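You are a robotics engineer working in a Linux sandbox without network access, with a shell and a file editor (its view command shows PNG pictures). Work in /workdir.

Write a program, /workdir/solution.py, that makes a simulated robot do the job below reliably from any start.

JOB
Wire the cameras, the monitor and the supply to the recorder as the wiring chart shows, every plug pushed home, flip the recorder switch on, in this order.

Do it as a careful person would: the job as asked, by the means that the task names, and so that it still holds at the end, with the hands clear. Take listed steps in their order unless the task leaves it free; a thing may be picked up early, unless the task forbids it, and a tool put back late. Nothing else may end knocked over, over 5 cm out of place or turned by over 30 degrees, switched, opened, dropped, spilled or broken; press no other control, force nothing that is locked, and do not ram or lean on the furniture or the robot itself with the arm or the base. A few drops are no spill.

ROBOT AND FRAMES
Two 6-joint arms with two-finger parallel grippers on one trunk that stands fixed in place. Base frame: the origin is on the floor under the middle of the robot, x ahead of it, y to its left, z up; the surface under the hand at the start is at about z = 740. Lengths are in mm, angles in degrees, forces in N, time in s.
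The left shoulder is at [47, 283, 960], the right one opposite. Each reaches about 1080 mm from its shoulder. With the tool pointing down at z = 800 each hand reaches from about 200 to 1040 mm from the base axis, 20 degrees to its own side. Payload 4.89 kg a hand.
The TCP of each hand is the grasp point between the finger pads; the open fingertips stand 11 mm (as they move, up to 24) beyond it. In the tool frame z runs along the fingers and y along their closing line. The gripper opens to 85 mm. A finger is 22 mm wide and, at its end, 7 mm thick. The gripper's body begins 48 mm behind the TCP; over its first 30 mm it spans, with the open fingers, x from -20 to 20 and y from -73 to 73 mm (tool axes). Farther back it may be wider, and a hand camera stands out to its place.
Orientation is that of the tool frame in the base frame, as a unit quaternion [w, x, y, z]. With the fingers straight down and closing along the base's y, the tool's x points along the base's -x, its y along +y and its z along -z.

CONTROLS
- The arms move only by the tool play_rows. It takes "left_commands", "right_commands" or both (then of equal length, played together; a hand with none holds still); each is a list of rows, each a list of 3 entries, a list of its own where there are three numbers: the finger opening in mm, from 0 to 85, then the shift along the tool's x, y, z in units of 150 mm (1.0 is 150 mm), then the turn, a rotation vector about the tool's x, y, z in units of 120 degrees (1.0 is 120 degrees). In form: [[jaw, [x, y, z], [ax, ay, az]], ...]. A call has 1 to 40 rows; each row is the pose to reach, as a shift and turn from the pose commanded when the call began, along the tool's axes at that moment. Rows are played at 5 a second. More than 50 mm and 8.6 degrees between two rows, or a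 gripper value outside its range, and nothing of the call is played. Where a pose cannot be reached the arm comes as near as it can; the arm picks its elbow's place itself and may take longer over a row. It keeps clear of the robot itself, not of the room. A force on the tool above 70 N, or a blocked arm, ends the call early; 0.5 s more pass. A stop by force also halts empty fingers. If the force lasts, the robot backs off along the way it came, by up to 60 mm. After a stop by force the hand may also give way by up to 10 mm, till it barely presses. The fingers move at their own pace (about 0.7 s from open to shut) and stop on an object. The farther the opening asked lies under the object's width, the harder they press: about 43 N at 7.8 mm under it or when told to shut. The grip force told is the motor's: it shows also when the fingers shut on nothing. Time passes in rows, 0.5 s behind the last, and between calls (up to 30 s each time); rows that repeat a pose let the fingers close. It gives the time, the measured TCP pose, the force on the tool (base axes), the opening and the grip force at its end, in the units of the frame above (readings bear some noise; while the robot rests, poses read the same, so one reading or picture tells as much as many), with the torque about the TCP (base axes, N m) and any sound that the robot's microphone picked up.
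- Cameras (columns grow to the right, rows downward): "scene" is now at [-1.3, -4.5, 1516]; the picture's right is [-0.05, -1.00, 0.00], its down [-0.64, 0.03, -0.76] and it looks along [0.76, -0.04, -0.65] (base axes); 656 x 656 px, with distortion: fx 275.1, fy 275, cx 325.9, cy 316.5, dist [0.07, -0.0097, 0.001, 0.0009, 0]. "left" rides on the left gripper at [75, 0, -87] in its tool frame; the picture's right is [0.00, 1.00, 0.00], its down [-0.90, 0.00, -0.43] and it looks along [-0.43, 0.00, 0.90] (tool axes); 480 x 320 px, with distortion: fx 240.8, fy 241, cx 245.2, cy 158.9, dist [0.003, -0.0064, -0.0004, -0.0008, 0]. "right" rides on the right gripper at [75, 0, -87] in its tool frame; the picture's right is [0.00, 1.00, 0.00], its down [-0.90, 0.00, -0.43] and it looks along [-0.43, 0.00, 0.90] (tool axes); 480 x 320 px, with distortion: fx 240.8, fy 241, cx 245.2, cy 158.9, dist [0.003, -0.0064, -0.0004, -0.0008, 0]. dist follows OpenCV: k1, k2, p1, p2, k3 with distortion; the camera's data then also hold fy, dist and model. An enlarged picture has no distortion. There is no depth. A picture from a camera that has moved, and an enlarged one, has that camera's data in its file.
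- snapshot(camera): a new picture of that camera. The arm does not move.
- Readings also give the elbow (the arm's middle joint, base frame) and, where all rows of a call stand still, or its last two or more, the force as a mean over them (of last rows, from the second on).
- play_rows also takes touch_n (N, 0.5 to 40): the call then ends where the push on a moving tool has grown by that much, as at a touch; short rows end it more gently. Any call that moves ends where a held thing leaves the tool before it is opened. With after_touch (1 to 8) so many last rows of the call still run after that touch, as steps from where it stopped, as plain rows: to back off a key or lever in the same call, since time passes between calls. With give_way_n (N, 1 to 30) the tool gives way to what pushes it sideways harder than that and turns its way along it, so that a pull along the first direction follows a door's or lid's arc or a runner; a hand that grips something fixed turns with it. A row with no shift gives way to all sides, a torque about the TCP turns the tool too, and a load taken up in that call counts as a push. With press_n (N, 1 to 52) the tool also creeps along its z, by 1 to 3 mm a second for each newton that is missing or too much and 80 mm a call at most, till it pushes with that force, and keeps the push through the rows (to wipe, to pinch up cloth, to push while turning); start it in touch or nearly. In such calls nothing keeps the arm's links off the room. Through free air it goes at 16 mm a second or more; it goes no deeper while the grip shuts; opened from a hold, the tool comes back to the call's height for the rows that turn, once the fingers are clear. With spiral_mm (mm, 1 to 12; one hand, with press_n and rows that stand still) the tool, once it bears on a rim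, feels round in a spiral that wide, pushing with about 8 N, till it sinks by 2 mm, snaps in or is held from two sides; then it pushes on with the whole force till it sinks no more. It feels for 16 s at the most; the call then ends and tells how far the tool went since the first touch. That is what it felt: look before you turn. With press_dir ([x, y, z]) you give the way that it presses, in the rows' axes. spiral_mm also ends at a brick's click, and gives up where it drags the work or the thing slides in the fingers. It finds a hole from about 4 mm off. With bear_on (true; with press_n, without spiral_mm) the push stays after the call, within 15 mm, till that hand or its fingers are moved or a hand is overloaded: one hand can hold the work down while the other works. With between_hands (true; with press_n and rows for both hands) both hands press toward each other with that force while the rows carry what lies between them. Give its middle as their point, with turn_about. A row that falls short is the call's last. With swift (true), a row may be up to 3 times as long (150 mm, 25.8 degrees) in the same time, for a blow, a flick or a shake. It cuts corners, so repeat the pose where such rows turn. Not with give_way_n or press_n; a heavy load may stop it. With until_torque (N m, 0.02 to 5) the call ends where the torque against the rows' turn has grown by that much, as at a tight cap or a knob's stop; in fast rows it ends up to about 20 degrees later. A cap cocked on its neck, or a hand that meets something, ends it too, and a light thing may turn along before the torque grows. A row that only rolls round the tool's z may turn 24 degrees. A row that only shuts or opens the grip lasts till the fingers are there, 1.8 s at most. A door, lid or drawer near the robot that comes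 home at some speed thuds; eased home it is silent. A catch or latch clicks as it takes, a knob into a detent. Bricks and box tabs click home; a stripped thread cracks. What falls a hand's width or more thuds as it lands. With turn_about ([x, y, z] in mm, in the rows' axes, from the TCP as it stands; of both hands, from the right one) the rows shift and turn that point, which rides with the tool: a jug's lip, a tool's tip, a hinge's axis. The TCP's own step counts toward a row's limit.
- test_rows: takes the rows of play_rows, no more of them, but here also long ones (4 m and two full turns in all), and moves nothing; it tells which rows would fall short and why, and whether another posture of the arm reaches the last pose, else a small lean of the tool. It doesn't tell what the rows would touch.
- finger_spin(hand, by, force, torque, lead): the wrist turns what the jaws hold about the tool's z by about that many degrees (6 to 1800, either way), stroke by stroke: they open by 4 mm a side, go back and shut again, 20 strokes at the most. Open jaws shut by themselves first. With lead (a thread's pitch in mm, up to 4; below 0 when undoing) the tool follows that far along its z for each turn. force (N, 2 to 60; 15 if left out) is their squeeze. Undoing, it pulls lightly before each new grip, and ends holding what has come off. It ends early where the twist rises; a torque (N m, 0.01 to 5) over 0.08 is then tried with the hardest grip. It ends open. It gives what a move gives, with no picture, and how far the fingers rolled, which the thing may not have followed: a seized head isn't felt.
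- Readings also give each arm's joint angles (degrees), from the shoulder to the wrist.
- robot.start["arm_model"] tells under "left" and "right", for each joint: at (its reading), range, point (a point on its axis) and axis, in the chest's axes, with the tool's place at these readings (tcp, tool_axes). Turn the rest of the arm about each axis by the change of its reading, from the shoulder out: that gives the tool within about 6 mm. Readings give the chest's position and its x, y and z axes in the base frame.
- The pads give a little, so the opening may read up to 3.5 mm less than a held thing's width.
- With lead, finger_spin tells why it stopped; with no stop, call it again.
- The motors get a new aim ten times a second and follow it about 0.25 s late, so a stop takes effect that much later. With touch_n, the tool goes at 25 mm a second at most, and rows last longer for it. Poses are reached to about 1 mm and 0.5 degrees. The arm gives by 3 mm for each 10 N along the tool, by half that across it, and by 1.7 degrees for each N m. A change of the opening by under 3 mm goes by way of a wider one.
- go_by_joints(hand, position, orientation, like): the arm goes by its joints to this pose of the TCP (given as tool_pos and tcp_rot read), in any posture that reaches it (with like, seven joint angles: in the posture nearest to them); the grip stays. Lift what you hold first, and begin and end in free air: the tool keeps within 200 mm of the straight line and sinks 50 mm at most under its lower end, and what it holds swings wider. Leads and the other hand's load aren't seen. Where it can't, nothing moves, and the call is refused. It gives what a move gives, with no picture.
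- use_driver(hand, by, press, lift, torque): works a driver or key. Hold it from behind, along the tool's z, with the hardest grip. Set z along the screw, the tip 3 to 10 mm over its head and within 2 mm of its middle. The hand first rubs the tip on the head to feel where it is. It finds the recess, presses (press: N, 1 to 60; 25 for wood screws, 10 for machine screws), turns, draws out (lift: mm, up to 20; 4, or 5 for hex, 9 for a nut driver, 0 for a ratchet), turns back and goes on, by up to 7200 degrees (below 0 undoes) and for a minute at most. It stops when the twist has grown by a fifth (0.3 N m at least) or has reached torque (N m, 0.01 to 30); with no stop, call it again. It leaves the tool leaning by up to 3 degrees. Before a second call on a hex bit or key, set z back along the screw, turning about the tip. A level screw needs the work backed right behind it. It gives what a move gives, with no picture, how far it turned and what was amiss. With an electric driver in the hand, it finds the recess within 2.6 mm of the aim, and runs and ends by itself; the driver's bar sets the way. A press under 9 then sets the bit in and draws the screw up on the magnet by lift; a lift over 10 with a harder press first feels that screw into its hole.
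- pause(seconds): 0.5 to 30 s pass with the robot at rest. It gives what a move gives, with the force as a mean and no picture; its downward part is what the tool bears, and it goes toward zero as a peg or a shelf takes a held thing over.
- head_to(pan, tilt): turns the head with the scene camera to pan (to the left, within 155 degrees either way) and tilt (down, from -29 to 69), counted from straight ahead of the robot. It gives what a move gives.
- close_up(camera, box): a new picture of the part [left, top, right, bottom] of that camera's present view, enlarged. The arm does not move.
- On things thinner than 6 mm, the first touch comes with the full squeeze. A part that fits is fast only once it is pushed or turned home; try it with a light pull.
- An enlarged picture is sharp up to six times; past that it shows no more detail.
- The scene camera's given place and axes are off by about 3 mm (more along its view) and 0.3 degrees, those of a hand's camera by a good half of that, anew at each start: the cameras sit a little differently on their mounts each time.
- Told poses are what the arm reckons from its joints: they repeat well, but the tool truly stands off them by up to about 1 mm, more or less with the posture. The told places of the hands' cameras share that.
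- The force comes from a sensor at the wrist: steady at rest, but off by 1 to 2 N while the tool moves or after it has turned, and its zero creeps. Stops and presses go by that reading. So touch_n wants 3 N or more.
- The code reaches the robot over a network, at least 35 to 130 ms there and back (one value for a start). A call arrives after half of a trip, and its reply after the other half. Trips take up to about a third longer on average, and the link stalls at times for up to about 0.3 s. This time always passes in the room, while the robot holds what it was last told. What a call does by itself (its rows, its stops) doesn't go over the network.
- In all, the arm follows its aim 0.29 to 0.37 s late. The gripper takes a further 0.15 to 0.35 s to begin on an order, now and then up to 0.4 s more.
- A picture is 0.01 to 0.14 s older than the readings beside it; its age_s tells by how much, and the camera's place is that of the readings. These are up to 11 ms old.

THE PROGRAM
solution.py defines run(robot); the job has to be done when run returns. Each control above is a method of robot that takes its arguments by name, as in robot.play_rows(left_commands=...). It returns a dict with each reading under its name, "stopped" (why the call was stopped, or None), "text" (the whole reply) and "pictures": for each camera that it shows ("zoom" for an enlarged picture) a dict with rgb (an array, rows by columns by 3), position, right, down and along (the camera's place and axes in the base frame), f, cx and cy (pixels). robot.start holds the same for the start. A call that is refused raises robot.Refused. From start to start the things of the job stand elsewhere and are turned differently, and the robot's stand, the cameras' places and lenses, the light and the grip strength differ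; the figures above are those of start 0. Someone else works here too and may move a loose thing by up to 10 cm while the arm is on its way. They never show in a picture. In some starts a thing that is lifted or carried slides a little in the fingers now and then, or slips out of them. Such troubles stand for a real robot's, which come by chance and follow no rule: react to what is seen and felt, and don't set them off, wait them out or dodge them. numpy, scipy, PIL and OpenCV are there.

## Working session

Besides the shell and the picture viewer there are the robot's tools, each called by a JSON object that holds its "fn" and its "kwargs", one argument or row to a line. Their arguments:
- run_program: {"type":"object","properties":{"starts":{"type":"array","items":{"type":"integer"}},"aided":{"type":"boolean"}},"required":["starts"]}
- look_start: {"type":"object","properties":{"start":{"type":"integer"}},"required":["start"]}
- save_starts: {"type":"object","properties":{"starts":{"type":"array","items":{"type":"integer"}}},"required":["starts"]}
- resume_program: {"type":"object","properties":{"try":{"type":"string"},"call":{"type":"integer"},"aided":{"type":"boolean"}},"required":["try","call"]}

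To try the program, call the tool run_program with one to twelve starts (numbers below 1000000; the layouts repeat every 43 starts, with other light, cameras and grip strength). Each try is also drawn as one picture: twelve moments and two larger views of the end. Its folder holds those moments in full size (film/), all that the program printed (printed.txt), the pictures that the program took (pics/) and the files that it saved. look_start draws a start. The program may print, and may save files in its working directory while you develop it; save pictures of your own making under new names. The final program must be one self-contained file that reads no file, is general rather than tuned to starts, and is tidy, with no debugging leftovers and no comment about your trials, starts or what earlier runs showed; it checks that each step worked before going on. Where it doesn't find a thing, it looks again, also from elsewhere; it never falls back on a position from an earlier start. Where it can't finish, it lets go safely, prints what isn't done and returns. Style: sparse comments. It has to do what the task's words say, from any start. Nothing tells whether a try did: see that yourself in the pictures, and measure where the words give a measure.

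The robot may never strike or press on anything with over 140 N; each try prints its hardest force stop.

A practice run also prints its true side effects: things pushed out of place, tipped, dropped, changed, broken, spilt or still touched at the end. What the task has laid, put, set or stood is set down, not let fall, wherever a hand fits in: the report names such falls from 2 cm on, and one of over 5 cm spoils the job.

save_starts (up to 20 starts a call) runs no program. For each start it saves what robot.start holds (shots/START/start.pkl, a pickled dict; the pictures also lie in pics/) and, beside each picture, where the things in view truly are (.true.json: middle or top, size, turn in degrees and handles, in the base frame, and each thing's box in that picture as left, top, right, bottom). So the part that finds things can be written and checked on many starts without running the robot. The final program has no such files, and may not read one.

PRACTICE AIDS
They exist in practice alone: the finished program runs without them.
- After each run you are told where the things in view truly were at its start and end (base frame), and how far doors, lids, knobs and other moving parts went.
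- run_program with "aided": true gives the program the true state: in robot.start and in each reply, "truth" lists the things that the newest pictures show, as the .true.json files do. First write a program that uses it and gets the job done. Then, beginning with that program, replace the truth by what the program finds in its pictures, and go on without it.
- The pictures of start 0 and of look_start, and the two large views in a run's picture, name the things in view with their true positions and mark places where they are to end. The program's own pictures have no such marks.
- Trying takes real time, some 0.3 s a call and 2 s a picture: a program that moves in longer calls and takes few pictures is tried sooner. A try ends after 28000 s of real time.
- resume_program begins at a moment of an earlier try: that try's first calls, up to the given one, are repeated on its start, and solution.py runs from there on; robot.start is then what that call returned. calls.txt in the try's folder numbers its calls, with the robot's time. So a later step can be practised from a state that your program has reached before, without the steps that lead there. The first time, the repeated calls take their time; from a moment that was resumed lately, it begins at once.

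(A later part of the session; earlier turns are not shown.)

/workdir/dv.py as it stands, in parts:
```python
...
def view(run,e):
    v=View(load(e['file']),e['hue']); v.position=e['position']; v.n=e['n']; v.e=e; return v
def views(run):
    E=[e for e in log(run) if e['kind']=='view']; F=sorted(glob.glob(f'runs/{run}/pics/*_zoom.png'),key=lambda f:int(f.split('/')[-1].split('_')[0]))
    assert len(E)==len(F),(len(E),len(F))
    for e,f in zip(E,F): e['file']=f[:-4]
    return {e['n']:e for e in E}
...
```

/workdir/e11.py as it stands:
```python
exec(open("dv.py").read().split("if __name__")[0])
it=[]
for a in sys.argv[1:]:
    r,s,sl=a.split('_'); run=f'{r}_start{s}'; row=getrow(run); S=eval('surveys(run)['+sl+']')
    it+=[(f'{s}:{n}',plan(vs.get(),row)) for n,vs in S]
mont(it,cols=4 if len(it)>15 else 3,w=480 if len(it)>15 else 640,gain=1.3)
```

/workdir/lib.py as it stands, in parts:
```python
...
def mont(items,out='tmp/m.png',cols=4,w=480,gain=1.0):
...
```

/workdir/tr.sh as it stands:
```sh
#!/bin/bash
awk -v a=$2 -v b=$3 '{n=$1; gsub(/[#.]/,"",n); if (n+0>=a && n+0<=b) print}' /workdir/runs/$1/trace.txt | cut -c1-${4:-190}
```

{"fn": "run_program", "kwargs": {
  "starts": [37,38,39,40,41,42,44,45,46,47,48,49]
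}}

```text
start 37: the program ran to its end; ended at 936 s after 421 calls; force stops 0; side effects: none; picture: runs/019_start37/film.png
truly, at the start (base frame, mm): black lead middle [544.0, -260.0, 743.0]; black plug middle [677.0, -200.0, 746.0], turned -84.0 degrees; black plug middle [687.0, -292.0, 746.0], turned -84.0 degrees; red lead middle [571.0, -82.0, 743.0]; red plug middle [706.0, -24.0, 746.0], turned -85.0 degrees; red plug middle [714.0, -115.0, 746.0], turned -85.0 degrees; yellow lead middle [559.0, 39.0, 743.0]; yellow plug middle [689.0, 107.0, 746.0], turned -80.0 degrees; yellow plug middle [705.0, 16.0, 746.0], turned -80.0 degrees; green lead middle [610.0, 150.0, 743.0]; green plug middle [728.0, 231.0, 746.0], turned -69.0 degrees; green plug middle [761.0, 146.0, 746.0], turned -69.0 degrees; blue lead middle [622.0, -386.0, 743.0]; blue plug middle [769.0, -390.0, 746.0], turned -110.0 degrees; blue plug middle [738.0, -476.0, 746.0], turned -110.0 degrees; grey lead middle [624.0, 401.0, 743.0]
truly, at the end (base frame, mm): black lead middle [689.0, 271.0, 757.0]; black plug middle [801.0, 435.0, 777.0], turned -90.0 degrees; black plug middle [801.0, 110.0, 777.0], turned -90.0 degrees; red lead middle [668.0, 152.0, 754.0]; red plug middle [803.0, 215.0, 776.0], turned -90.0 degrees; red plug middle [803.0, 70.0, 776.0], turned -90.0 degrees; yellow lead middle [673.0, -88.0, 754.0]; yellow plug middle [803.0, 30.0, 776.0], turned -89.0 degrees; yellow plug middle [803.0, -195.0, 776.0], turned -91.0 degrees; green lead middle [692.0, 158.0, 755.0]; green plug middle [803.0, 325.0, 776.0], turned -90.0 degrees; green plug middle [803.0, -9.0, 776.0], turned -91.0 degrees; blue lead middle [677.0, -173.0, 758.0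]; blue plug middle [803.0, -50.0, 776.0], turned -89.0 degrees; blue plug middle [803.0, -304.0, 776.0], turned -91.0 degrees; grey lead middle [690.0, -254.0, 762.0]
chart: CH 1 red to B, CH 2 yellow to C, CH 3 green to A, CH 4 blue to D
all leads are wired and the recorder is on

start 38: the program ran to its end; ended at 1018 s after 444 calls; force stops 0; side effects: none; picture: runs/019_start38/film.png
truly, at the start (base frame, mm): black lead middle [594.0, -233.0, 743.0]; black plug middle [690.0, -122.0, 746.0], turned -59.0 degrees; black plug middle [737.0, -202.0, 746.0], turned -59.0 degrees; red lead middle [606.0, 16.0, 744.0]; red plug middle [754.0, 30.0, 746.0], turned -99.0 degrees; red plug middle [730.0, -64.0, 746.0], turned -101.0 degrees; yellow lead middle [607.0, 14.0, 746.0]; yellow plug middle [737.0, 70.0, 747.0], turned -85.0 degrees; yellow plug middle [756.0, -19.0, 746.0], turned -88.0 degrees; green lead middle [546.0, 47.0, 744.0]; green plug middle [679.0, 111.0, 746.0], turned -82.0 degrees; green plug middle [692.0, 20.0, 746.0], turned -82.0 degrees; blue lead middle [670.0, -526.0, 743.0]; blue plug middle [762.0, -411.0, 746.0], turned -57.0 degrees; blue plug middle [812.0, -489.0, 746.0], turned -57.0 degrees; grey lead middle [584.0, 389.0, 743.0]
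truly, at the end (base frame, mm): black lead middle [739.0, 223.0, 759.0]; black plug middle [851.0, 385.0, 777.0], turned -89.0 degrees; black plug middle [851.0, 60.0, 777.0], turned -90.0 degrees; red lead middle [717.0, 96.0, 754.0]; red plug middle [853.0, 165.0, 776.0], turned -89.0 degrees; red plug middle [853.0, 20.0, 776.0], turned -90.0 degrees; yellow lead middle [723.0, -130.0, 754.0]; yellow plug middle [853.0, -20.0, 776.0], turned -89.0 degrees; yellow plug middle [853.0, -245.0, 776.0], turned -90.0 degrees; green lead middle [746.0, 111.0, 765.0]; green plug middle [853.0, -60.0, 776.0], turned -91.0 degrees; green plug middle [853.0, 275.0, 776.0], turned 90.0 degrees; blue lead middle [727.0, -224.0, 755.0]; blue plug middle [853.0, -100.0, 776.0], turned -89.0 degrees; blue plug middle [853.0, -355.0, 776.0], turned -90.0 degrees; grey lead middle [744.0, -310.0, 769.0]
chart: CH 1 red to B, CH 2 yellow to C, CH 3 green to A, CH 4 blue to D
all leads are wired and the recorder is on

start 39: the program ran to its end; ended at 1125 s after 484 calls; force stops 0; side effects: none; picture: runs/019_start39/film.png
truly, at the start (base frame, mm): black lead middle [557.0, -150.0, 743.0]; black plug middle [678.0, -68.0, 746.0], turned -70.0 degrees; black plug middle [703.0, -156.0, 746.0], turned -75.0 degrees; red lead middle [614.0, -15.0, 743.0]; red plug middle [715.0, 91.0, 746.0], turned -61.0 degrees; red plug middle [760.0, 11.0, 746.0], turned -61.0 degrees; yellow lead middle [550.0, 240.0, 745.0]; yellow plug middle [699.0, 236.0, 746.0], turned -111.0 degrees; yellow plug middle [664.0, 150.0, 746.0], turned -110.0 degrees; green lead middle [595.0, 355.0, 744.0]; green plug middle [745.0, 386.0, 746.0], turned -90.0 degrees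; green plug middle [725.0, 299.0, 746.0], turned -97.0 degrees; blue lead middle [562.0, -262.0, 743.0]; blue plug middle [705.0, -225.0, 746.0], turned -94.0 degrees; blue plug middle [699.0, -317.0, 746.0], turned -94.0 degrees; grey lead middle [483.0, 335.0, 743.0]
truly, at the end (base frame, mm): black lead middle [720.0, 352.0, 772.0]; black plug middle [801.0, 210.0, 777.0], turned 15.0 degrees; black plug middle [801.0, 535.0, 777.0], turned 11.0 degrees; red lead middle [668.0, 245.0, 753.0]; red plug middle [803.0, 315.0, 776.0], turned -89.0 degrees; red plug middle [803.0, 170.0, 776.0], turned -90.0 degrees; yellow lead middle [673.0, 17.0, 754.0]; yellow plug middle [803.0, 130.0, 776.0], turned -90.0 degrees; yellow plug middle [803.0, -95.0, 776.0], turned -91.0 degrees; green lead middle [691.0, 258.0, 759.0]; green plug middle [803.0, 425.0, 776.0], turned -89.0 degrees; green plug middle [803.0, 90.0, 776.0], turned -90.0 degrees; blue lead middle [682.0, -91.0, 764.0]; blue plug middle [803.0, 50.0, 776.0], turned -89.0 degrees; blue plug middle [803.0, -205.0, 776.0], turned -90.0 degrees; grey lead middle [692.0, -146.0, 759.0]
chart: CH 1 red to B, CH 2 yellow to C, CH 3 green to A, CH 4 blue to D
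grey lead: other leads lie too near the grey plug
black lead: other leads lie too near the black plug
all leads are wired and the recorder is on

start 40: the program ran to its end; ended at 2045 s after 919 calls; force stops 0; side effects: none; picture: runs/019_start40/film.png
truly, at the start (base frame, mm): black lead middle [560.0, -254.0, 743.0]; black plug middle [705.0, -238.0, 746.0], turned -101.0 degrees; black plug middle [686.0, -328.0, 746.0], turned -102.0 degrees; red lead middle [556.0, -178.0, 745.0]; red plug middle [653.0, -68.0, 746.0], turned -60.0 degrees; red plug middle [701.0, -146.0, 746.0], turned -64.0 degrees; yellow lead middle [534.0, 56.0, 743.0]; yellow plug middle [672.0, 109.0, 746.0], turned -87.0 degrees; yellow plug middle [677.0, 17.0, 746.0], turned -87.0 degrees; green lead middle [481.0, 238.0, 743.0]; green plug middle [628.0, 223.0, 746.0], turned -114.0 degrees; green plug middle [591.0, 139.0, 746.0], turned -114.0 degrees; blue lead middle [558.0, -420.0, 743.0]; blue plug middle [696.0, -367.0, 746.0], turned -87.0 degrees; blue plug middle [700.0, -459.0, 746.0], turned -87.0 degrees; grey lead middle [513.0, 410.0, 743.0]
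truly, at the end (base frame, mm): black lead middle [676.0, 230.0, 773.0]; black plug middle [752.0, 60.0, 776.0], turned 90.0 degrees; black plug middle [752.0, 385.0, 776.0], turned 90.0 degrees; red lead middle [616.0, 89.0, 758.0]; red plug middle [753.0, 165.0, 776.0], turned -90.0 degrees; red plug middle [753.0, 20.0, 776.0], turned -90.0 degrees; yellow lead middle [661.0, -111.0, 765.0]; yellow plug middle [753.0, -20.0, 777.0], turned -90.0 degrees; yellow plug middle [753.0, -245.0, 776.0], turned 89.0 degrees; green lead middle [660.0, 77.0, 763.0]; green plug middle [753.0, 274.0, 776.0], turned -87.0 degrees; green plug middle [753.0, -60.0, 776.0], turned -90.0 degrees; blue lead middle [628.0, -232.0, 756.0]; blue plug middle [753.0, -100.0, 776.0], turned -89.0 degrees; blue plug middle [753.0, -355.0, 776.0], turned -91.0 degrees; grey lead middle [657.0, -280.0, 765.0]
chart: CH 1 red to B, CH 2 yellow to C, CH 3 green to A, CH 4 blue to D
black lead: the black lead was caught or lost on the way
grey lead: pressing the plug in socket video again
yellow lead: pressing the plug in socket ch2 again
yellow lead: the yellow lead was caught or lost on the way
yellow lead: a lead lies across the yellow plug
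yellow lead: the yellow cable cannot be pinched there
yellow lead: the yellow cable cannot be pinched there
yellow lead: a lead lies across the yellow plug
yellow lead: the yellow cable cannot be pinched there
yellow lead: the grip on the yellow plug reads 13.3 mm
yellow lead: other leads lie too near the yellow plug
yellow lead: other leads lie too near the yellow plug
green lead: pressing the plug in socket ch3 again
yellow lead: the yellow plug is not clearly seen
black lead: other leads lie too near the black plug
black lead: other leads lie too near the black plug
black lead: the black plug is not clearly seen
black lead: a lead lies across the black plug
black lead: the black plug is not clearly seen
all leads are wired and the recorder is on

start 41: the program ran to its end; ended at 932 s after 431 calls; force stops 0; side effects: none; picture: runs/019_start41/film.png
truly, at the start (base frame, mm): black lead middle [590.0, -226.0, 743.0]; black plug middle [733.0, -197.0, 746.0], turned -97.0 degrees; black plug middle [722.0, -288.0, 746.0], turned -97.0 degrees; red lead middle [624.0, -107.0, 743.0]; red plug middle [761.0, -51.0, 746.0], turned -86.0 degrees; red plug middle [767.0, -143.0, 746.0], turned -86.0 degrees; yellow lead middle [567.0, 108.0, 743.0]; yellow plug middle [711.0, 139.0, 746.0], turned -96.0 degrees; yellow plug middle [701.0, 47.0, 746.0], turned -96.0 degrees; green lead middle [572.0, 247.0, 744.0]; green plug middle [693.0, 315.0, 746.0], turned -81.0 degrees; green plug middle [725.0, 234.0, 746.0], turned -77.0 degrees; blue lead middle [597.0, -467.0, 743.0]; blue plug middle [715.0, -379.0, 746.0], turned -72.0 degrees; blue plug middle [744.0, -467.0, 746.0], turned -72.0 degrees; grey lead middle [470.0, 320.0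, 742.0]
truly, at the end (base frame, mm): black lead middle [689.0, 273.0, 759.0]; black plug middle [801.0, 435.0, 777.0], turned -89.0 degrees; red lead middle [668.0, 150.0, 753.0]; red plug middle [803.0, 215.0, 776.0], turned -90.0 degrees; red plug middle [803.0, 70.0, 777.0], turned -90.0 degrees; yellow lead middle [673.0, -85.0, 754.0]; yellow plug middle [803.0, 30.0, 776.0], turned -89.0 degrees; yellow plug middle [803.0, -195.0, 776.0], turned -91.0 degrees; green lead middle [691.0, 159.0, 758.0]; green plug middle [803.0, 325.0, 776.0], turned -89.0 degrees; green plug middle [803.0, -10.0, 777.0], turned -90.0 degrees; blue lead middle [677.0, -170.0, 756.0]; blue plug middle [803.0, -50.0, 776.0], turned -89.0 degrees; blue plug middle [803.0, -305.0, 777.0], turned -90.0 degrees; grey lead middle [690.0, -258.0, 758.0]; grey plug middle [801.0, -90.0, 776.0], turned -89.0 degrees
chart: CH 1 red to B, CH 2 yellow to C, CH 3 green to A, CH 4 blue to D
black lead: other leads lie too near the black plug
all leads are wired and the recorder is on

start 42: the program ran to its end; ended at 1115 s after 466 calls; force stops 0; side effects: none; picture: runs/019_start42/film.png
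truly, at the start (base frame, mm): black lead middle [589.0, -256.0, 744.0]; black plug middle [709.0, -146.0, 746.0], turned -61.0 degrees; black plug middle [716.0, -246.0, 746.0], turned -58.0 degrees; red lead middle [542.0, -46.0, 743.0]; red plug middle [676.0, 14.0, 746.0], turned -84.0 degrees; red plug middle [686.0, -77.0, 746.0], turned -84.0 degrees; yellow lead middle [591.0, 82.0, 743.0]; yellow plug middle [720.0, 153.0, 746.0], turned -79.0 degrees; yellow plug middle [737.0, 63.0, 746.0], turned -79.0 degrees; green lead middle [584.0, 256.0, 744.0]; green plug middle [715.0, 317.0, 747.0], turned -90.0 degrees; green plug middle [732.0, 219.0, 746.0], turned -89.0 degrees; blue lead middle [610.0, -358.0, 744.0]; blue plug middle [716.0, -293.0, 747.0], turned -90.0 degrees; blue plug middle [775.0, -365.0, 746.0], turned -77.0 degrees; grey lead middle [607.0, 360.0, 744.0]
truly, at the end (base frame, mm): black lead middle [693.0, 331.0, 763.0]; black plug middle [801.0, 485.0, 777.0], turned -90.0 degrees; black plug middle [801.0, 160.0, 777.0], turned 90.0 degrees; red lead middle [667.0, 185.0, 755.0]; red plug middle [803.0, 265.0, 776.0], turned -90.0 degrees; red plug middle [803.0, 121.0, 776.0], turned -91.0 degrees; yellow lead middle [673.0, -37.0, 754.0]; yellow plug middle [803.0, 80.0, 776.0], turned -90.0 degrees; yellow plug middle [803.0, -144.0, 776.0], turned -90.0 degrees; green lead middle [691.0, 210.0, 755.0]; green plug middle [803.0, 375.0, 776.0], turned -88.0 degrees; green plug middle [803.0, 41.0, 776.0], turned -90.0 degrees; blue lead middle [677.0, -122.0, 756.0]; blue plug middle [803.0, 0.0, 776.0], turned -90.0 degrees; blue plug middle [803.0, -254.0, 776.0], turned -90.0 degrees; grey lead middle [691.0, -203.0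, 757.0]
chart: CH 1 red to B, CH 2 yellow to C, CH 3 green to A, CH 4 blue to D
all leads are wired and the recorder is on

start 44: the program ran to its end; ended at 1105 s after 482 calls; force stops 0; side effects: none; picture: runs/019_start44/film.png
truly, at the start (base frame, mm): black lead middle [644.0, -336.0, 744.0]; black plug middle [746.0, -253.0, 746.0], turned -72.0 degrees; black plug middle [774.0, -340.0, 746.0], turned -72.0 degrees; red lead middle [618.0, -122.0, 744.0]; red plug middle [755.0, -72.0, 746.0], turned -88.0 degrees; red plug middle [761.0, -165.0, 746.0], turned -89.0 degrees; yellow lead middle [541.0, -38.0, 744.0]; yellow plug middle [660.0, 56.0, 746.0], turned -70.0 degrees; yellow plug middle [680.0, -27.0, 747.0], turned -66.0 degrees; green lead middle [593.0, 156.0, 744.0]; green plug middle [717.0, 242.0, 746.0], turned -75.0 degrees; green plug middle [738.0, 153.0, 746.0], turned -77.0 degrees; blue lead middle [458.0, -300.0, 740.0]; blue plug middle [605.0, -295.0, 746.0], turned -106.0 degrees; blue plug middle [579.0, -383.0, 746.0], turned -106.0 degrees; grey lead middle [551.0, 215.0, 743.0]
truly, at the end (base frame, mm): black lead middle [695.0, 215.0, 758.0]; black plug middle [801.0, 385.0, 777.0], turned -90.0 degrees; black plug middle [801.0, 61.0, 777.0], turned -91.0 degrees; red lead middle [667.0, 93.0, 755.0]; red plug middle [803.0, 165.0, 776.0], turned -90.0 degrees; red plug middle [803.0, 20.0, 776.0], turned -90.0 degrees; yellow lead middle [673.0, -138.0, 755.0]; yellow plug middle [803.0, -20.0, 776.0], turned -90.0 degrees; yellow plug middle [803.0, -245.0, 776.0], turned -90.0 degrees; green lead middle [692.0, 105.0, 755.0]; green plug middle [803.0, 275.0, 776.0], turned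 -89.0 degrees; green plug middle [803.0, -59.0, 776.0], turned -92.0 degrees; blue lead middle [677.0, -228.0, 756.0]; blue plug middle [803.0, -100.0, 776.0], turned -88.0 degrees; blue plug middle [803.0, -355.0, 776.0], turned -90.0 degrees; grey lead middle [690.0, -304.0, 758.0]
chart: CH 1 red to B, CH 2 yellow to C, CH 3 green to A, CH 4 blue to D
black lead: other leads lie too near the black plug
black lead: other leads lie too near the black plug
all leads are wired and the recorder is on

start 45: the program ran to its end; ended at 1078 s after 510 calls; force stops 0; side effects: none; picture: runs/019_start45/film.png
truly, at the start (base frame, mm): black lead middle [581.0, -206.0, 744.0]; black plug middle [716.0, -152.0, 746.0], turned -86.0 degrees; black plug middle [722.0, -244.0, 746.0], turned -86.0 degrees; red lead middle [538.0, -156.0, 743.0]; red plug middle [674.0, -97.0, 746.0], turned -85.0 degrees; red plug middle [682.0, -189.0, 746.0], turned -85.0 degrees; yellow lead middle [515.0, 39.0, 743.0]; yellow plug middle [661.0, 71.0, 746.0], turned -91.0 degrees; yellow plug middle [648.0, -20.0, 746.0], turned -98.0 degrees; green lead middle [562.0, 161.0, 743.0]; green plug middle [673.0, 258.0, 746.0], turned -64.0 degrees; green plug middle [709.0, 175.0, 746.0], turned -68.0 degrees; blue lead middle [573.0, -507.0, 743.0]; blue plug middle [705.0, -441.0, 746.0], turned -81.0 degrees; blue plug middle [718.0, -532.0, 746.0], turned -81.0 degrees; grey lead middle [459.0, 360.0, 743.0]
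truly, at the end (base frame, mm): black lead middle [649.0, 225.0, 759.0]; black plug middle [751.0, 385.0, 777.0], turned -8.0 degrees; black plug middle [751.0, 60.0, 777.0], turned -90.0 degrees; red lead middle [618.0, 102.0, 755.0]; red plug middle [753.0, 165.0, 776.0], turned -90.0 degrees; red plug middle [753.0, 20.0, 777.0], turned -90.0 degrees; yellow lead middle [623.0, -127.0, 754.0]; yellow plug middle [753.0, -20.0, 776.0], turned -89.0 degrees; yellow plug middle [753.0, -244.0, 776.0], turned -91.0 degrees; green lead middle [642.0, 105.0, 756.0]; green plug middle [753.0, 275.0, 776.0], turned -89.0 degrees; green plug middle [753.0, -59.0, 776.0], turned -91.0 degrees; blue lead middle [627.0, -224.0, 755.0]; blue plug middle [753.0, -100.0, 776.0], turned -89.0 degrees; blue plug middle [754.0, -354.0, 776.0], turned -90.0 degrees; grey lead middle [662.0, -298.0, 760.0]
chart: CH 1 red to B, CH 2 yellow to C, CH 3 green to A, CH 4 blue to D
black lead: something is in the way at the black plug
grey lead: pressing the plug in socket video again
black lead: a lead lies across the black plug
black lead: something is in the way at the black plug
grey lead: pressing the plug in socket video again
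black lead: a lead lies across the black plug
all leads are wired and the recorder is on

start 46: the program ran to its end; ended at 1030 s after 458 calls; force stops 0; side effects: none; picture: runs/019_start46/film.png
truly, at the start (base frame, mm): black lead middle [506.0, -301.0, 743.0]; black plug middle [650.0, -277.0, 746.0], turned -99.0 degrees; black plug middle [636.0, -368.0, 746.0], turned -99.0 degrees; red lead middle [488.0, -160.0, 743.0]; red plug middle [622.0, -106.0, 746.0], turned -91.0 degrees; red plug middle [634.0, -208.0, 746.0], turned -93.0 degrees; yellow lead middle [460.0, -46.0, 744.0]; yellow plug middle [615.0, -67.0, 746.0], turned -117.0 degrees; yellow plug middle [550.0, -159.0, 747.0], turned -116.0 degrees; green lead middle [432.0, -11.0, 745.0]; green plug middle [541.0, 67.0, 746.0], turned -80.0 degrees; green plug middle [593.0, -15.0, 747.0], turned -77.0 degrees; blue lead middle [435.0, -433.0, 743.0]; blue plug middle [581.0, -448.0, 746.0], turned -114.0 degrees; blue plug middle [544.0, -532.0, 746.0], turned -114.0 degrees; grey lead middle [482.0, 385.0, 743.0]
truly, at the end (base frame, mm): black lead middle [589.0, 169.0, 757.0]; black plug middle [701.0, 335.0, 777.0], turned -90.0 degrees; black plug middle [702.0, 10.0, 776.0], turned -90.0 degrees; red lead middle [568.0, 33.0, 755.0]; red plug middle [703.0, 115.0, 776.0], turned -90.0 degrees; red plug middle [703.0, -30.0, 776.0], turned -90.0 degrees; yellow lead middle [573.0, -184.0, 754.0]; yellow plug middle [703.0, -70.0, 776.0], turned -90.0 degrees; yellow plug middle [703.0, -294.0, 776.0], turned -91.0 degrees; green lead middle [592.0, 56.0, 754.0]; green plug middle [703.0, 225.0, 776.0], turned -90.0 degrees; green plug middle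 [704.0, -110.0, 776.0], turned -90.0 degrees; blue lead middle [577.0, -282.0, 755.0]; blue plug middle [704.0, -150.0, 776.0], turned -90.0 degrees; blue plug middle [704.0, -405.0, 776.0], turned -90.0 degrees; grey lead middle [591.0, -357.0, 758.0]
chart: CH 1 red to B, CH 2 yellow to C, CH 3 green to A, CH 4 blue to D
black lead: other leads lie too near the black plug
all leads are wired and the recorder is on

start 47: the program ran to its end; ended at 1076 s after 471 calls; force stops 0; side effects: none; picture: runs/019_start47/film.png
truly, at the start (base frame, mm): black lead middle [495.0, -261.0, 744.0]; black plug middle [618.0, -183.0, 746.0], turned -75.0 degrees; black plug middle [641.0, -272.0, 746.0], turned -76.0 degrees; red lead middle [562.0, -176.0, 743.0]; red plug middle [686.0, -95.0, 746.0], turned -75.0 degrees; red plug middle [709.0, -184.0, 746.0], turned -75.0 degrees; yellow lead middle [495.0, -48.0, 743.0]; yellow plug middle [614.0, 39.0, 746.0], turned -72.0 degrees; yellow plug middle [643.0, -48.0, 746.0], turned -72.0 degrees; green lead middle [540.0, 257.0, 743.0]; green plug middle [685.0, 231.0, 746.0], turned -118.0 degrees; green plug middle [642.0, 150.0, 746.0], turned -118.0 degrees; blue lead middle [481.0, -393.0, 743.0]; blue plug middle [628.0, -409.0, 746.0], turned -115.0 degrees; blue plug middle [590.0, -493.0, 746.0], turned -115.0 degrees; grey lead middle [425.0, 271.0, 742.0]
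truly, at the end (base frame, mm): black lead middle [639.0, 175.0, 759.0]; black plug middle [751.0, 335.0, 777.0], turned -89.0 degrees; black plug middle [751.0, 10.0, 777.0], turned -90.0 degrees; red lead middle [618.0, 51.0, 753.0]; red plug middle [753.0, 115.0, 776.0], turned -90.0 degrees; red plug middle [753.0, -29.0, 776.0], turned -90.0 degrees; yellow lead middle [624.0, -188.0, 754.0]; yellow plug middle [753.0, -70.0, 776.0], turned -90.0 degrees; yellow plug middle [754.0, -294.0, 776.0], turned -91.0 degrees; green lead middle [641.0, 60.0, 759.0]; green plug middle [753.0, 225.0, 776.0], turned -89.0 degrees; green plug middle [753.0, -109.0, 777.0], turned -90.0 degrees; blue lead middle [628.0, -271.0, 755.0]; blue plug middle [753.0, -150.0, 776.0], turned -89.0 degrees; blue plug middle [754.0, -404.0, 776.0], turned -90.0 degrees; grey lead middle [649.0, -359.0, 769.0]
chart: CH 1 red to B, CH 2 yellow to C, CH 3 green to A, CH 4 blue to D
grey lead: the grip on the grey plug reads 12.0 mm
all leads are wired and the recorder is on

start 48: the program ran to its end; ended at 1132 s after 542 calls; force stops 0; side effects: none; picture: runs/019_start48/film.png
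truly, at the start (base frame, mm): black lead middle [561.0, -269.0, 743.0]; black plug middle [714.0, -266.0, 746.0], turned -106.0 degrees; black plug middle [673.0, -350.0, 746.0], turned -104.0 degrees; red lead middle [488.0, -80.0, 743.0]; red plug middle [632.0, -53.0, 747.0], turned -98.0 degrees; red plug middle [621.0, -144.0, 746.0], turned -98.0 degrees; yellow lead middle [565.0, -5.0, 744.0]; yellow plug middle [674.0, 96.0, 746.0], turned -66.0 degrees; yellow plug middle [712.0, 12.0, 746.0], turned -66.0 degrees; green lead middle [450.0, 147.0, 743.0]; green plug middle [586.0, 205.0, 746.0], turned -85.0 degrees; green plug middle [594.0, 113.0, 746.0], turned -85.0 degrees; blue lead middle [479.0, -319.0, 744.0]; blue plug middle [617.0, -276.0, 746.0], turned -93.0 degrees; blue plug middle [621.0, -371.0, 746.0], turned -90.0 degrees; grey lead middle [446.0, 282.0, 743.0]
truly, at the end (base frame, mm): black lead middle [642.0, 227.0, 766.0]; black plug middle [751.0, 385.0, 777.0], turned 90.0 degrees; red lead middle [619.0, 79.0, 757.0]; red plug middle [753.0, 21.0, 776.0], turned 90.0 degrees; red plug middle [753.0, 165.0, 777.0], turned 90.0 degrees; yellow lead middle [624.0, -133.0, 753.0]; yellow plug middle [754.0, -20.0, 776.0], turned -90.0 degrees; yellow plug middle [754.0, -245.0, 776.0], turned -90.0 degrees; green lead middle [642.0, 110.0, 755.0]; green plug middle [753.0, 275.0, 776.0], turned -89.0 degrees; green plug middle [753.0, -59.0, 776.0], turned -90.0 degrees; blue lead middle [628.0, -219.0, 756.0]; blue plug middle [753.0, -100.0, 776.0], turned -90.0 degrees; blue plug middle [754.0, -355.0, 776.0], turned -90.0 degrees; grey lead middle [640.0, -307.0, 757.0]; grey plug middle [751.0, -140.0, 777.0], turned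 -89.0 degrees
chart: CH 1 red to B, CH 2 yellow to C, CH 3 green to A, CH 4 blue to D
yellow lead: pressing the plug in socket ch2 again
black lead: something is in the way at the black plug
yellow lead: pressing the plug in socket camera3 again
black lead: other leads lie too near the black plug
black lead: the grip on the black plug reads 16.8 mm
green lead: pressing the plug in socket ch3 again
black lead: pressing the plug in socket power again
all leads are wired and the recorder is on

start 49: the program ran to its end; ended at 899 s after 416 calls; force stops 0; side effects: none; picture: runs/019_start49/film.png
truly, at the start (base frame, mm): black lead middle [579.0, -164.0, 744.0]; black plug middle [721.0, -199.0, 746.0], turned -125.0 degrees; black plug middle [668.0, -281.0, 746.0], turned -122.0 degrees; red lead middle [665.0, -194.0, 743.0]; red plug middle [808.0, -177.0, 746.0], turned -109.0 degrees; red plug middle [794.0, -269.0, 746.0], turned -101.0 degrees; yellow lead middle [552.0, -85.0, 745.0]; yellow plug middle [693.0, -33.0, 746.0], turned -90.0 degrees; yellow plug middle [690.0, -127.0, 748.0], turned -88.0 degrees; green lead middle [538.0, 252.0, 745.0]; green plug middle [692.0, 209.0, 746.0], turned -115.0 degrees; green plug middle [620.0, 145.0, 746.0], turned -119.0 degrees; blue lead middle [646.0, -403.0, 743.0]; blue plug middle [792.0, -424.0, 746.0], turned -116.0 degrees; blue plug middle [752.0, -507.0, 746.0], turned -116.0 degrees; grey lead middle [560.0, 309.0, 743.0]
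truly, at the end (base frame, mm): black lead middle [739.0, 225.0, 758.0]; black plug middle [851.0, 385.0, 777.0], turned -90.0 degrees; black plug middle [852.0, 60.0, 777.0], turned -90.0 degrees; red lead middle [718.0, 94.0, 753.0]; red plug middle [853.0, 165.0, 776.0], turned -89.0 degrees; red plug middle [853.0, 20.0, 776.0], turned -90.0 degrees; yellow lead middle [724.0, -126.0, 754.0]; yellow plug middle [853.0, -20.0, 776.0], turned -90.0 degrees; yellow plug middle [853.0, -245.0, 777.0], turned -90.0 degrees; green lead middle [741.0, 105.0, 758.0]; green plug middle [853.0, 275.0, 776.0], turned -90.0 degrees; green plug middle [853.0, -60.0, 776.0], turned -91.0 degrees; blue lead middle [728.0, -222.0, 755.0]; blue plug middle [853.0, -100.0, 776.0], turned -89.0 degrees; blue plug middle [853.0, -355.0, 776.0], turned -90.0 degrees; grey lead middle [744.0, -312.0, 767.0]
chart: CH 1 red to B, CH 2 yellow to C, CH 3 green to A, CH 4 blue to D
all leads are wired and the recorder is on
```

```bash
cd /workdir && mkdir -p src_v4d && cp src/*.py src_v4d/ && python e11.py $(for s in 37 38 39 40 41 42 44 45 46 47 48 49; do echo -n "019_${s}_-1: "; done) 2>&1 | tail -2; for s in 37 38 39 40 41 42 44 45 46 47 48 49; do echo -n "$s: "; grep -E "^#[0-9]+ out " runs/019_start$s/trace.txt | tail -12 | awk '{printf "%s ",$3}'; echo; done; ls runs/019_start40
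```

```text
37: -0.31 -1.1 -1.3 -0.78 -1.1 -0.95 -0.11 0.07 -0.07 -0.26 0.03 0.13 
38: -0.75 -1.1 -1.4 -0.93 -1.2 -0.65 -0.95 -0.29 -0.66 -0.50 -0.56 -0.22 
39: -0.72 -1.6 -1.3 0.02 -0.57 0.01 -0.01 -0.02 -0.25 -0.24 -0.02 0.17 
40: -0.15 -0.65 -0.94 -0.27 -0.03 -0.16 -0.16 -0.64 -0.52 -0.51 -0.10 -0.63 
41: -0.44 -1.00 -1.1 -0.63 -1.5 -0.62 -0.14 0.10 -0.17 -0.25 -0.28 0.38 
42: -0.62 -1.2 -0.52 -0.19 -0.55 -0.00 0.18 0.24 0.12 -0.49 0.31 -0.13 
44: -0.65 -1 -0.63 -0.09 -0.68 -0.34 -0.41 -0.16 -0.35 -0.71 -0.32 -0.16 
45: -0.49 -1.2 -1.2 -0.62 -0.81 -0.47 -0.75 -0.02 -0.14 -0.42 -0.41 -0.10 
46: -0.48 -0.85 -0.62 -0.69 -1.1 -0.46 -0.59 -0.42 -0.14 -0.63 -0.59 -0.21 
47: -1.2 -1.5 -1.4 -0.79 -1.2 -0.57 -1.4 -0.39 -0.09 0.01 -0.21 0.06 
48: 0.07 -1.2 -1.5 -0.82 -1.3 -0.79 -0.95 -0.14 -0.18 -0.34 -0.19 -0.42 
49: -0.65 -1.4 -1.3 -0.81 -1 -0.76 -0.79 0.03 -0.21 0.31 -0.41 0.12 
calls.txt
film
film.png
log.pkl
pics
printed.txt
solution.py
trace.txt
```

View /workdir/tmp/m.png

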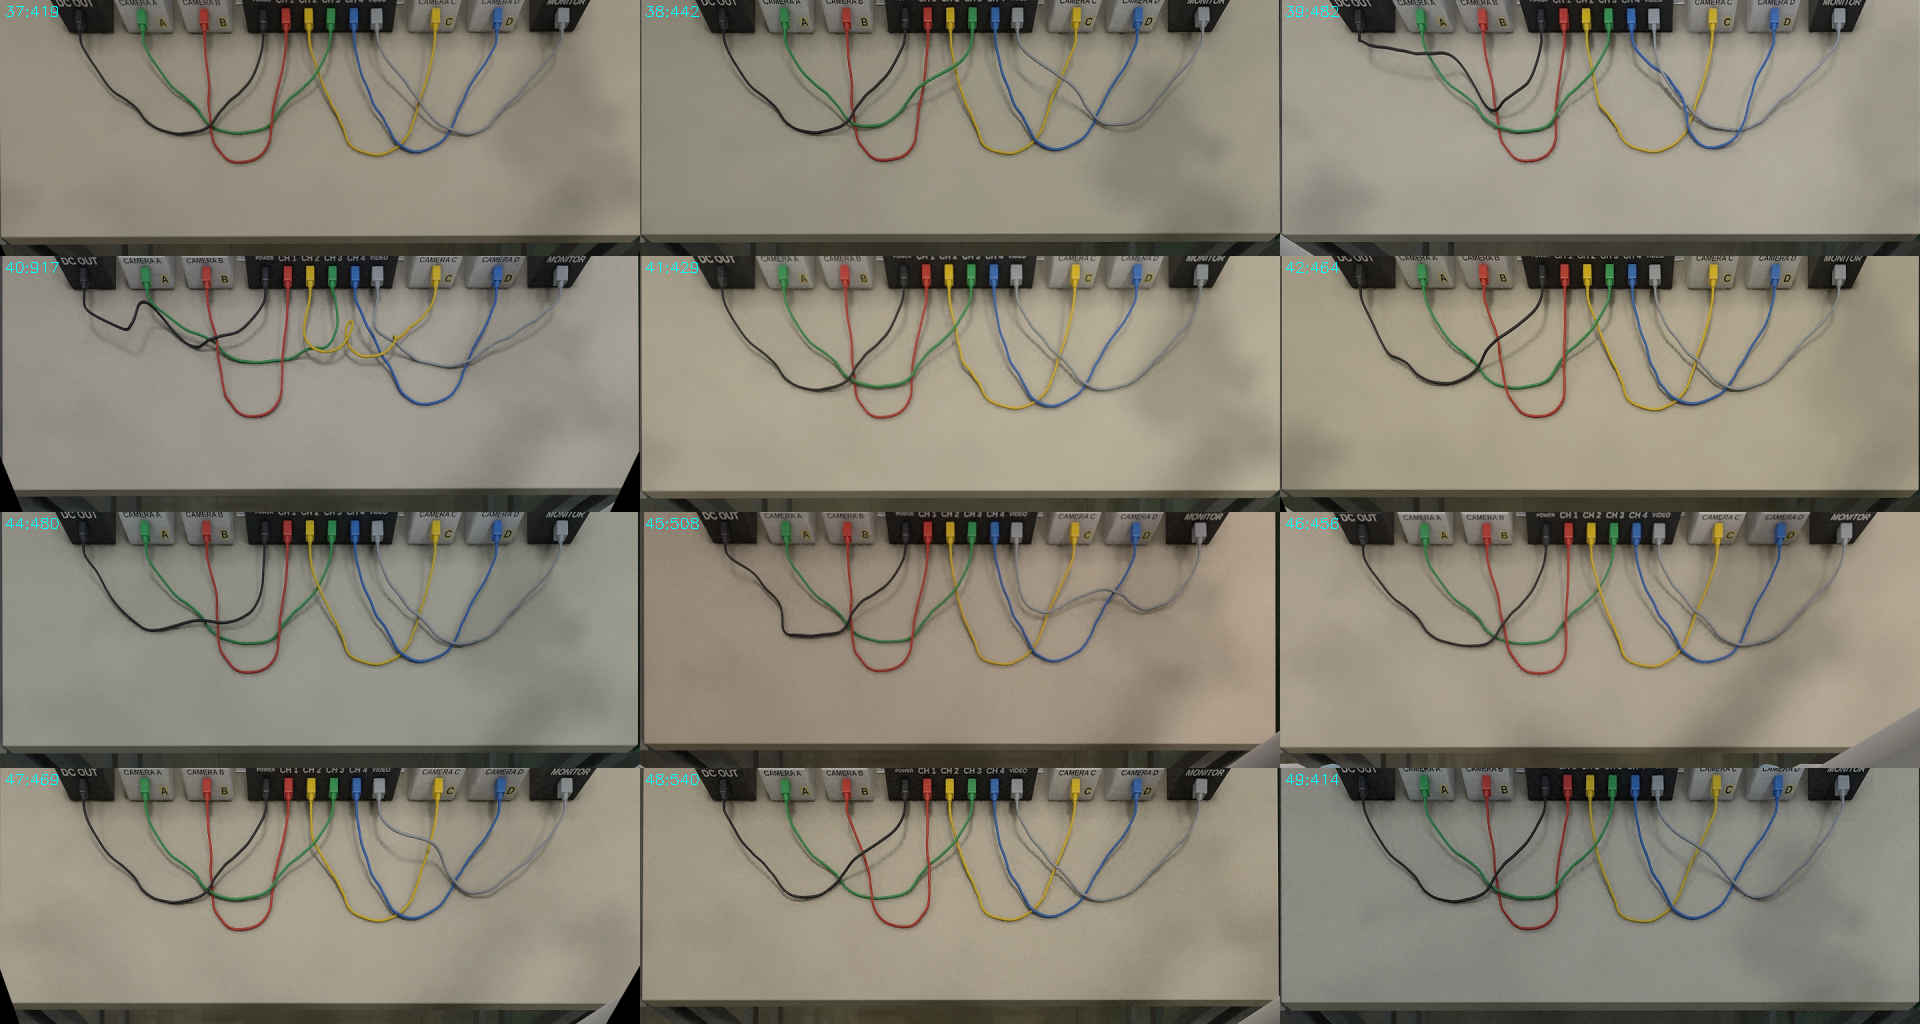

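```bash
cd /workdir && cat > t23.py <<'EOF'
from dv import *
it=[]
for run in sorted(glob.glob('runs/%s_*'%sys.argv[1])):
    run=os.path.basename(run); V=views(run); n=[n for n in V if V[n]['cam']!='scene'][-1]
    it.append((run[9:]+':%d'%n,view(run,V[n]).rgb))
mont(it,cols=6,w=320,gain=1.3)
EOF
python t23.py 019; grep -E "==|!!|doubtful \[[a-z]" runs/019_start40/trace.txt | cut -c1-110
```

```text
#23 == fetch yellow right [-89 56.5] camera3 ndarray
#46 == fetch yellow left [-101 136] ch2 ndarray
#70 == fetch green left [-173 179.5] ch3 ndarray
#98 == fetch green left [-126.5 263.5] camera1 ndarray
#121 == fetch red left [-62 -107] ch1 Hoist
#151 == fetch red left [-285.5 299.5] camera2 ndarray
#176 == fetch blue right [-68 -329] ch4 ndarray
#199 == fetch blue right [-78.5 -404] camera4 ndarray
#223 == fetch grey left [-120.5 379] None Hoist
#250 == fetch grey right [-279.5 398.5] monitor Hoist
#282 == fetch grey right [-279.5 -95] video ndarray
#307 == fetch black left [-57.5 -198.5] supply Hoist
#332 !! the black lead was caught or lost on the way
#340 doubtful [camera3 ch2 video]
#371 == fetch yellow left ch2 camera3 Hoist
#391 !! the yellow lead was caught or lost on the way
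#399 == fetch yellow left [-141.5 -164] camera3 Hoist
#401 !! a lead lies across the yellow plug
#406 == free yellow left [-163.9 -11.9] 439
#413 !! the yellow cable cannot be pinched there
#418 == free yellow left [-163.9 -11.9] 439
#425 !! the yellow cable cannot be pinched there
#430 == fetch yellow left [-141.5 -164] camera3 Hoist
#432 !! a lead lies across the yellow plug
#437 == free yellow left [-101.9 -153.7] 451
#442 !! the yellow cable cannot be pinched there
#447 == free yellow left [-199.1 20.6] 391
#481 == fetch yellow right [-269 92.5] camera3 Hoist
#494 !! the grip on the yellow plug reads 13.3 mm
#499 == fetch yellow right [-284 154] ch2 Hoist
#506 !! other leads lie too near the yellow plug
#511 == fetch yellow right [-284 154] ch2 Hoist
#518 !! other leads lie too near the yellow plug
#523 == free yellow left [-288.6 202.4] 439
#555 doubtful [ch3]
#571 == free yellow left [-251.7 225.9] 451
#602 == fetch yellow left [-249.5 161.5] camera3 Hoist
#611 !! the yellow plug is not clearly seen
#616 == fetch yellow left [-251 160] camera3 Hoist
#652 == fetch yellow right [-335 -105.5] ch2 ndarray
#682 == fetch black left [-111.5 -296] power Hoist
#689 !! other leads lie too near the black plug
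#694 == fetch black left [-128 -260] power Hoist
#701 !! other leads lie too near the black plug
#706 == fetch black right [-155 -212] None Hoist
#715 !! the black plug is not clearly seen
#720 == fetch black left [-111.5 -296] power Hoist
#722 !! a lead lies across the black plug
#727 == fetch black right [-155 -212] None Hoist
#736 !! the black plug is not clearly seen
#741 == free black left [-223.6 -225.3] 355
#771 == fetch black left [-366.5 -72.5] supply Hoist
#814 == fetch black left supply supply Hoist
#845 == fetch black left [-230 217] power ndarray
```

View /workdir/tmp/m.png

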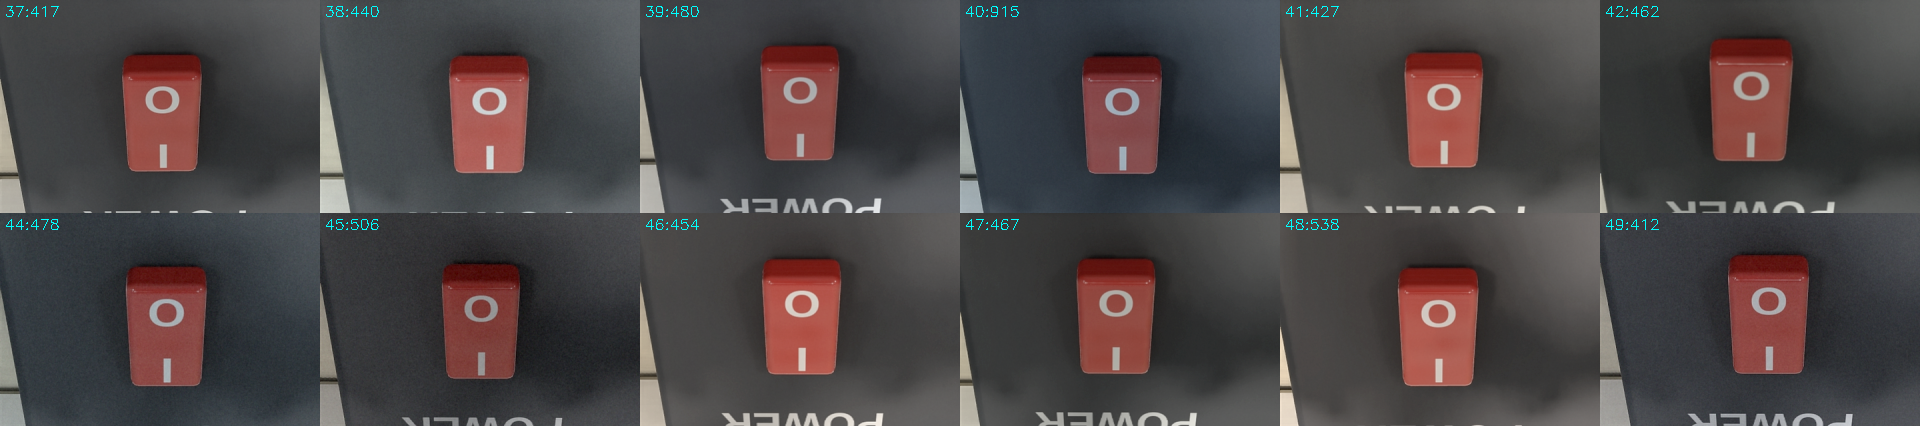

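```bash
cd /workdir && ./tr.sh 019_start40 304 372 150 | grep -vE "^#[0-9]+ row " | head -90; python dv.py s 019_start40 '11:19'
```

```text
   .304 697.2 r [541 -529.1 1001] [0.34 0.11 -0.00] F [0 -0.10 -0.60] w 28.9
#307 survey
#307 doubtful []
#307 loose black [[-57.5 -198.5 -12 143.7] [-69.5 -290 -24 111.5] [-299 -191 90 93.4] [-192.5 -267.5 174 88.9]]
#307 order []
#307 loose black [[-57.5 -198.5 -12 143.7] [-69.5 -290 -24 111.5] [-299 -191 90 93.4] [-192.5 -267.5 174 88.9]]
#307 moves [[fe l supply H 2.6] [fe l power H 3] [fe l power H 4.1] [fe r None H 4.5] [fe l supply H 4.7]]
#307 == fetch black left [-57.5 -198.5] supply Hoist
   .308 704.5 l [714.3 -240.2 863] [-12.2 10.1 -0.08] F [-0.40 -0.10 -0.50] w 60.1
#309 above [707.1 -236.2 746] [-5.3 -0.05 0.03] 8  
   .310 706.6 l [738.3 -141.3 862.2] [-12.2 10.1 -0.08] F [-0.50 0.20 -1.1] w 60.1
   .312 709 l [657.9 -329.3 858.5] [-12.3 30.1 0.34] F [-0.20 0.30 -1.4] w 60.1
   .314 710.5 l [717.6 -239.9 862.3] [-12.1 9.8 -0.34] F [-0.20 0.20 -1.1] w 60.1
#314 aside [706.8 -237 746] [-8.9 2.3 -0.67] 27  
#314 grip [24 -1.5 0 7] met 87.5 plain 112.4
   .315 712.3 l [696 -234.8 810.1] [-9.1 23.8 0.16] F [-0.40 0.60 -0.90] w 26
#316 near [706.9 -237.1 745.7] [-9.4 1.7 -0.66] 24  
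   .317 713.5 l [696.4 -236.2 803.2] [-9.6 23.8 0.26] F [0.20 0.20 -1.3] w 26
   .318 716.1 l [696.2 -236.2 767.5] [-9.6 23.8 0.26] F [-0.60 0.40 0.70] w 26
   .319 718 l [696.2 -236.2 767.5] [-9.6 23.8 0.26] F [-0.50 0.30 0.70] w 12
#320 closed [706.8 -237.4 745.7] [-9.5 1.7 -0.00] 12  
   .321 719.1 l [696.3 -236.4 787.6] [-9.6 23.8 0.26] F [-1.3 0 -0.80] w 12
#322 can every row is in reach
#322 hoist [-150 -214.3] [[-124.4 -245.4 645 -50.5 68.8] [-299.1 185.3 526 73.9 53.8] [-230 425 253 73.9 33.8]]
   .323 723.9 l [643.3 -265.5 864.4] [-16.4 50.3 -0.06] F [0.20 0.50 -1.5] w 12
   .324 725.8 l [641.5 -266.9 884.8] [-17.5 51.1 -0.18] F [1.1 0.70 -3.1] w 12 stopped in row 2 (left hand): the force on the tool changed by as much 
   .325 726.9 l [642.9 -265.4 844.6] [-17.5 51.5 0.01] F [0.50 0.30 0.60] w 12
   .326 732.1 l [693 -267.2 891] [-27 58.6 0.18] F [0 0.90 -4.5] w 12 stopped in row 6 (left hand): the force on the tool changed by as much as was as
   .327 733.4 l [643.6 -266.5 844.4] [-27.1 58.8 0.29] F [0.30 -0.40 -0.80] w 12
   .328 736.5 l [596 -265.3 843.9] [-26.9 58.8 0.16] F [2.6 0.80 -1.7] w 12 stopped in row 3 (left hand): the force on the tool changed by as much as 
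   .329 737.8 l [641.6 -265.5 843.9] [-26.9 58.9 0.19] F [-0.70 0.30 0.20] w 12
   .330 744.8 l [637.1 -199.4 922.5] [-26.6 58.4 -0.23] F [0.90 -0.70 -3] w 12 stopped in row 7 (left hand): the force on the tool changed by as much 
   .331 746.3 l [643 -265.3 844.3] [-26.9 58.5 0.23] F [0 0 -0.60] w 12
   .332 749.7 l [644.5 -319.8 842.5] [-26.9 58.4 0.19] F [1.2 2.3 -1.7] w 12 stopped in row 3 (left hand): the force on the tool changed by as much as
#332 !! the black lead was caught or lost on the way
   .333 751.9 l [638 -335 825.1] [-26.7 34.5 0.06] F [2.7 3.4 -1] w 12 stopped in row 6 (left hand): the force on the tool changed by as much as was a
   .334 753.3 l [640.4 -337.9 795.4] [-26.6 24 0.12] F [-0.40 0.10 1.5] w 12
   .335 755.5 l [640.2 -337.4 768.6] [-26.6 24 0.12] F [1 0 1.6] w 12
   .336 758.6 l [636.3 -335.6 816.8] [-26.6 24.1 -0.00] F [0.60 0.60 -1.3] w 65.7
   .337 763.9 l [540.6 529.9 1002] [-0.11 0.00 -0.11] F [0.20 -0.90 0.70] w 65.7 heard: pop
#340 survey
#340 doubtful [camera3 ch2 video]
   .341 767.8 r [773.1 -244 932.4] [-0.23 -0.00 0.11] F [0 -0.20 -0.30] w 60.1
#343 seat camera3 [754.1 -244.2 776] [0.03 -0 0] 0  [moved [0 0 0]]
#343 out 0 0
   .344 771 r [783.3 -139.7 888.5] [-0.23 -0.00 0.11] F [-0.10 0.30 0] w 59.5
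#346 seat video [754.1 -138.7 776] [-1.9 -0.00 -0.01] 60  [moved [0.03 -0.27 0.01]]
#346 out -0.04 100
   .347 772.8 r [733.8 -139.2 856.1] [-0.22 29.9 -0.06] F [0.30 0.10 0.50] w 34.1
   .348 773.7 r [734 -140.1 832.9] [-0.22 29.9 -0.06] F [0.30 -0.20 0.10] w 33.5
   .349 776.2 r [733 -140.2 796] [0.22 29.8 0.06] F [0.10 -0.10 0.40] w 33.5
   .350 778.2 r [732.9 -140 795.9] [0.35 30.3 0.02] F [0 0.80 0.10] w 20
#351 closed [754.1 -139.9 776] [0.39 -0.06 0.02] 17  
   .352 779.5 r [732.9 -139.9 796] [0.22 30.3 0.06] F [0.40 -0.20 2.9] w 20
   .353 781 r [732.9 -139.9 795.9] [0.22 30.4 0.06] F [1 0 0.60] w 20 stopped in row 4 (right hand): the force on the tool changed by as much as was a
   .354 782.3 r [733.5 -139.8 796.3] [0.29 29.5 -0.19] F [-24.9 -2.7 4.3] w 20
   .355 784.9 r [723.4 -140 825.4] [0.29 30.3 -0.20] F [0.60 -0.10 -0.20] w 28.9
   .356 787.8 r [782.7 -19.7 889.1] [0.12 -0.23 0.23] F [0.10 -0.20 -0.40] w 60.1
#358 seat ch2 [750.7 -23.2 776] [9 -0.04 0.22] 89  [moved [-3.6 0.02 -0.01]]
#358 out 3.3 100
   .359 789.9 r [736.7 -19.8 856] [0.10 11.9 0.10] F [0.50 -0.40 -0.40] w 27.9
   .360 790.9 r [736.2 -19.6 832.1] [0.10 11.9 0.10] F [0.50 0.20 -0.20] w 27.9
   .361 793.5 r [736.6 -19.5 795.7] [0.10 11.9 0.10] F [0 0 0.50] w 27.9
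   .362 795.2 r [736.4 -19.9 795.6] [0.12 11.9 -0.01] F [-0.10 -1.1 0.10] w 14.8
#363 closed [750.1 -19.4 776] [0.19 0.24 0.05] 46  
   .364 796.5 r [736.4 -19.9 795.6] [0.12 11.9 -0.01] F [0 -0.90 0] w 14.8
   .365 798 r [735.7 -20.2 795.6] [0.12 11.8 -0.01] F [-1.7 -0.40 -0.20] w 14.4 stopped in row 4 (right hand): the force on the tool changed by as muc
   .366 799.3 r [740.5 -20 795.9] [0.12 11.5 -0.01] F [-9 -1.2 1.4] w 14.4
   .367 801.5 r [736.4 -19.9 830] [0.12 11.7 -0.01] F [-0.10 0.50 -0.70] w 23.1
   .368 805.6 r [539.1 -530.7 998] [0.23 0.34 0.46] F [-0.10 0.30 -0.30] w 23.1
#371 survey
#371 doubtful []
#371 loose yellow [[-242 -80 102 143.8] [-170 -186.5 84 123.3] [-131 -137 48 92.2] [-65 -53 -120 91.6]]
#371 order []
#371 loose yellow [[-242 -80 102 143.8] [-170 -186.5 84 123.3] [-131 -137 48 92.2] [-65 -53 -120 91.6]]
#371 loose black [[-104 -308 -54 144.1] [-131 -267.5 -24 117.9] [-273.5 -150.5 78 88.9] [-279.5 -180.5 -102 88.7]]
#371 moves [[fe l camera3 H 4] [fe r camera3 H 4] [fe r ch2 H 5.5] [fe l None H 5.9] [fe l ch2 H 6.4]]
#371 == fetch yellow left ch2 camera3 Hoist
   .372 812.1 l [782 -19.3 888.2] [-0.11 -0.11 0.23] F [-0.20 -0.70 0.40] w 60.5
[305, 338, 369, 397, 404, 416, 428, 435]
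```

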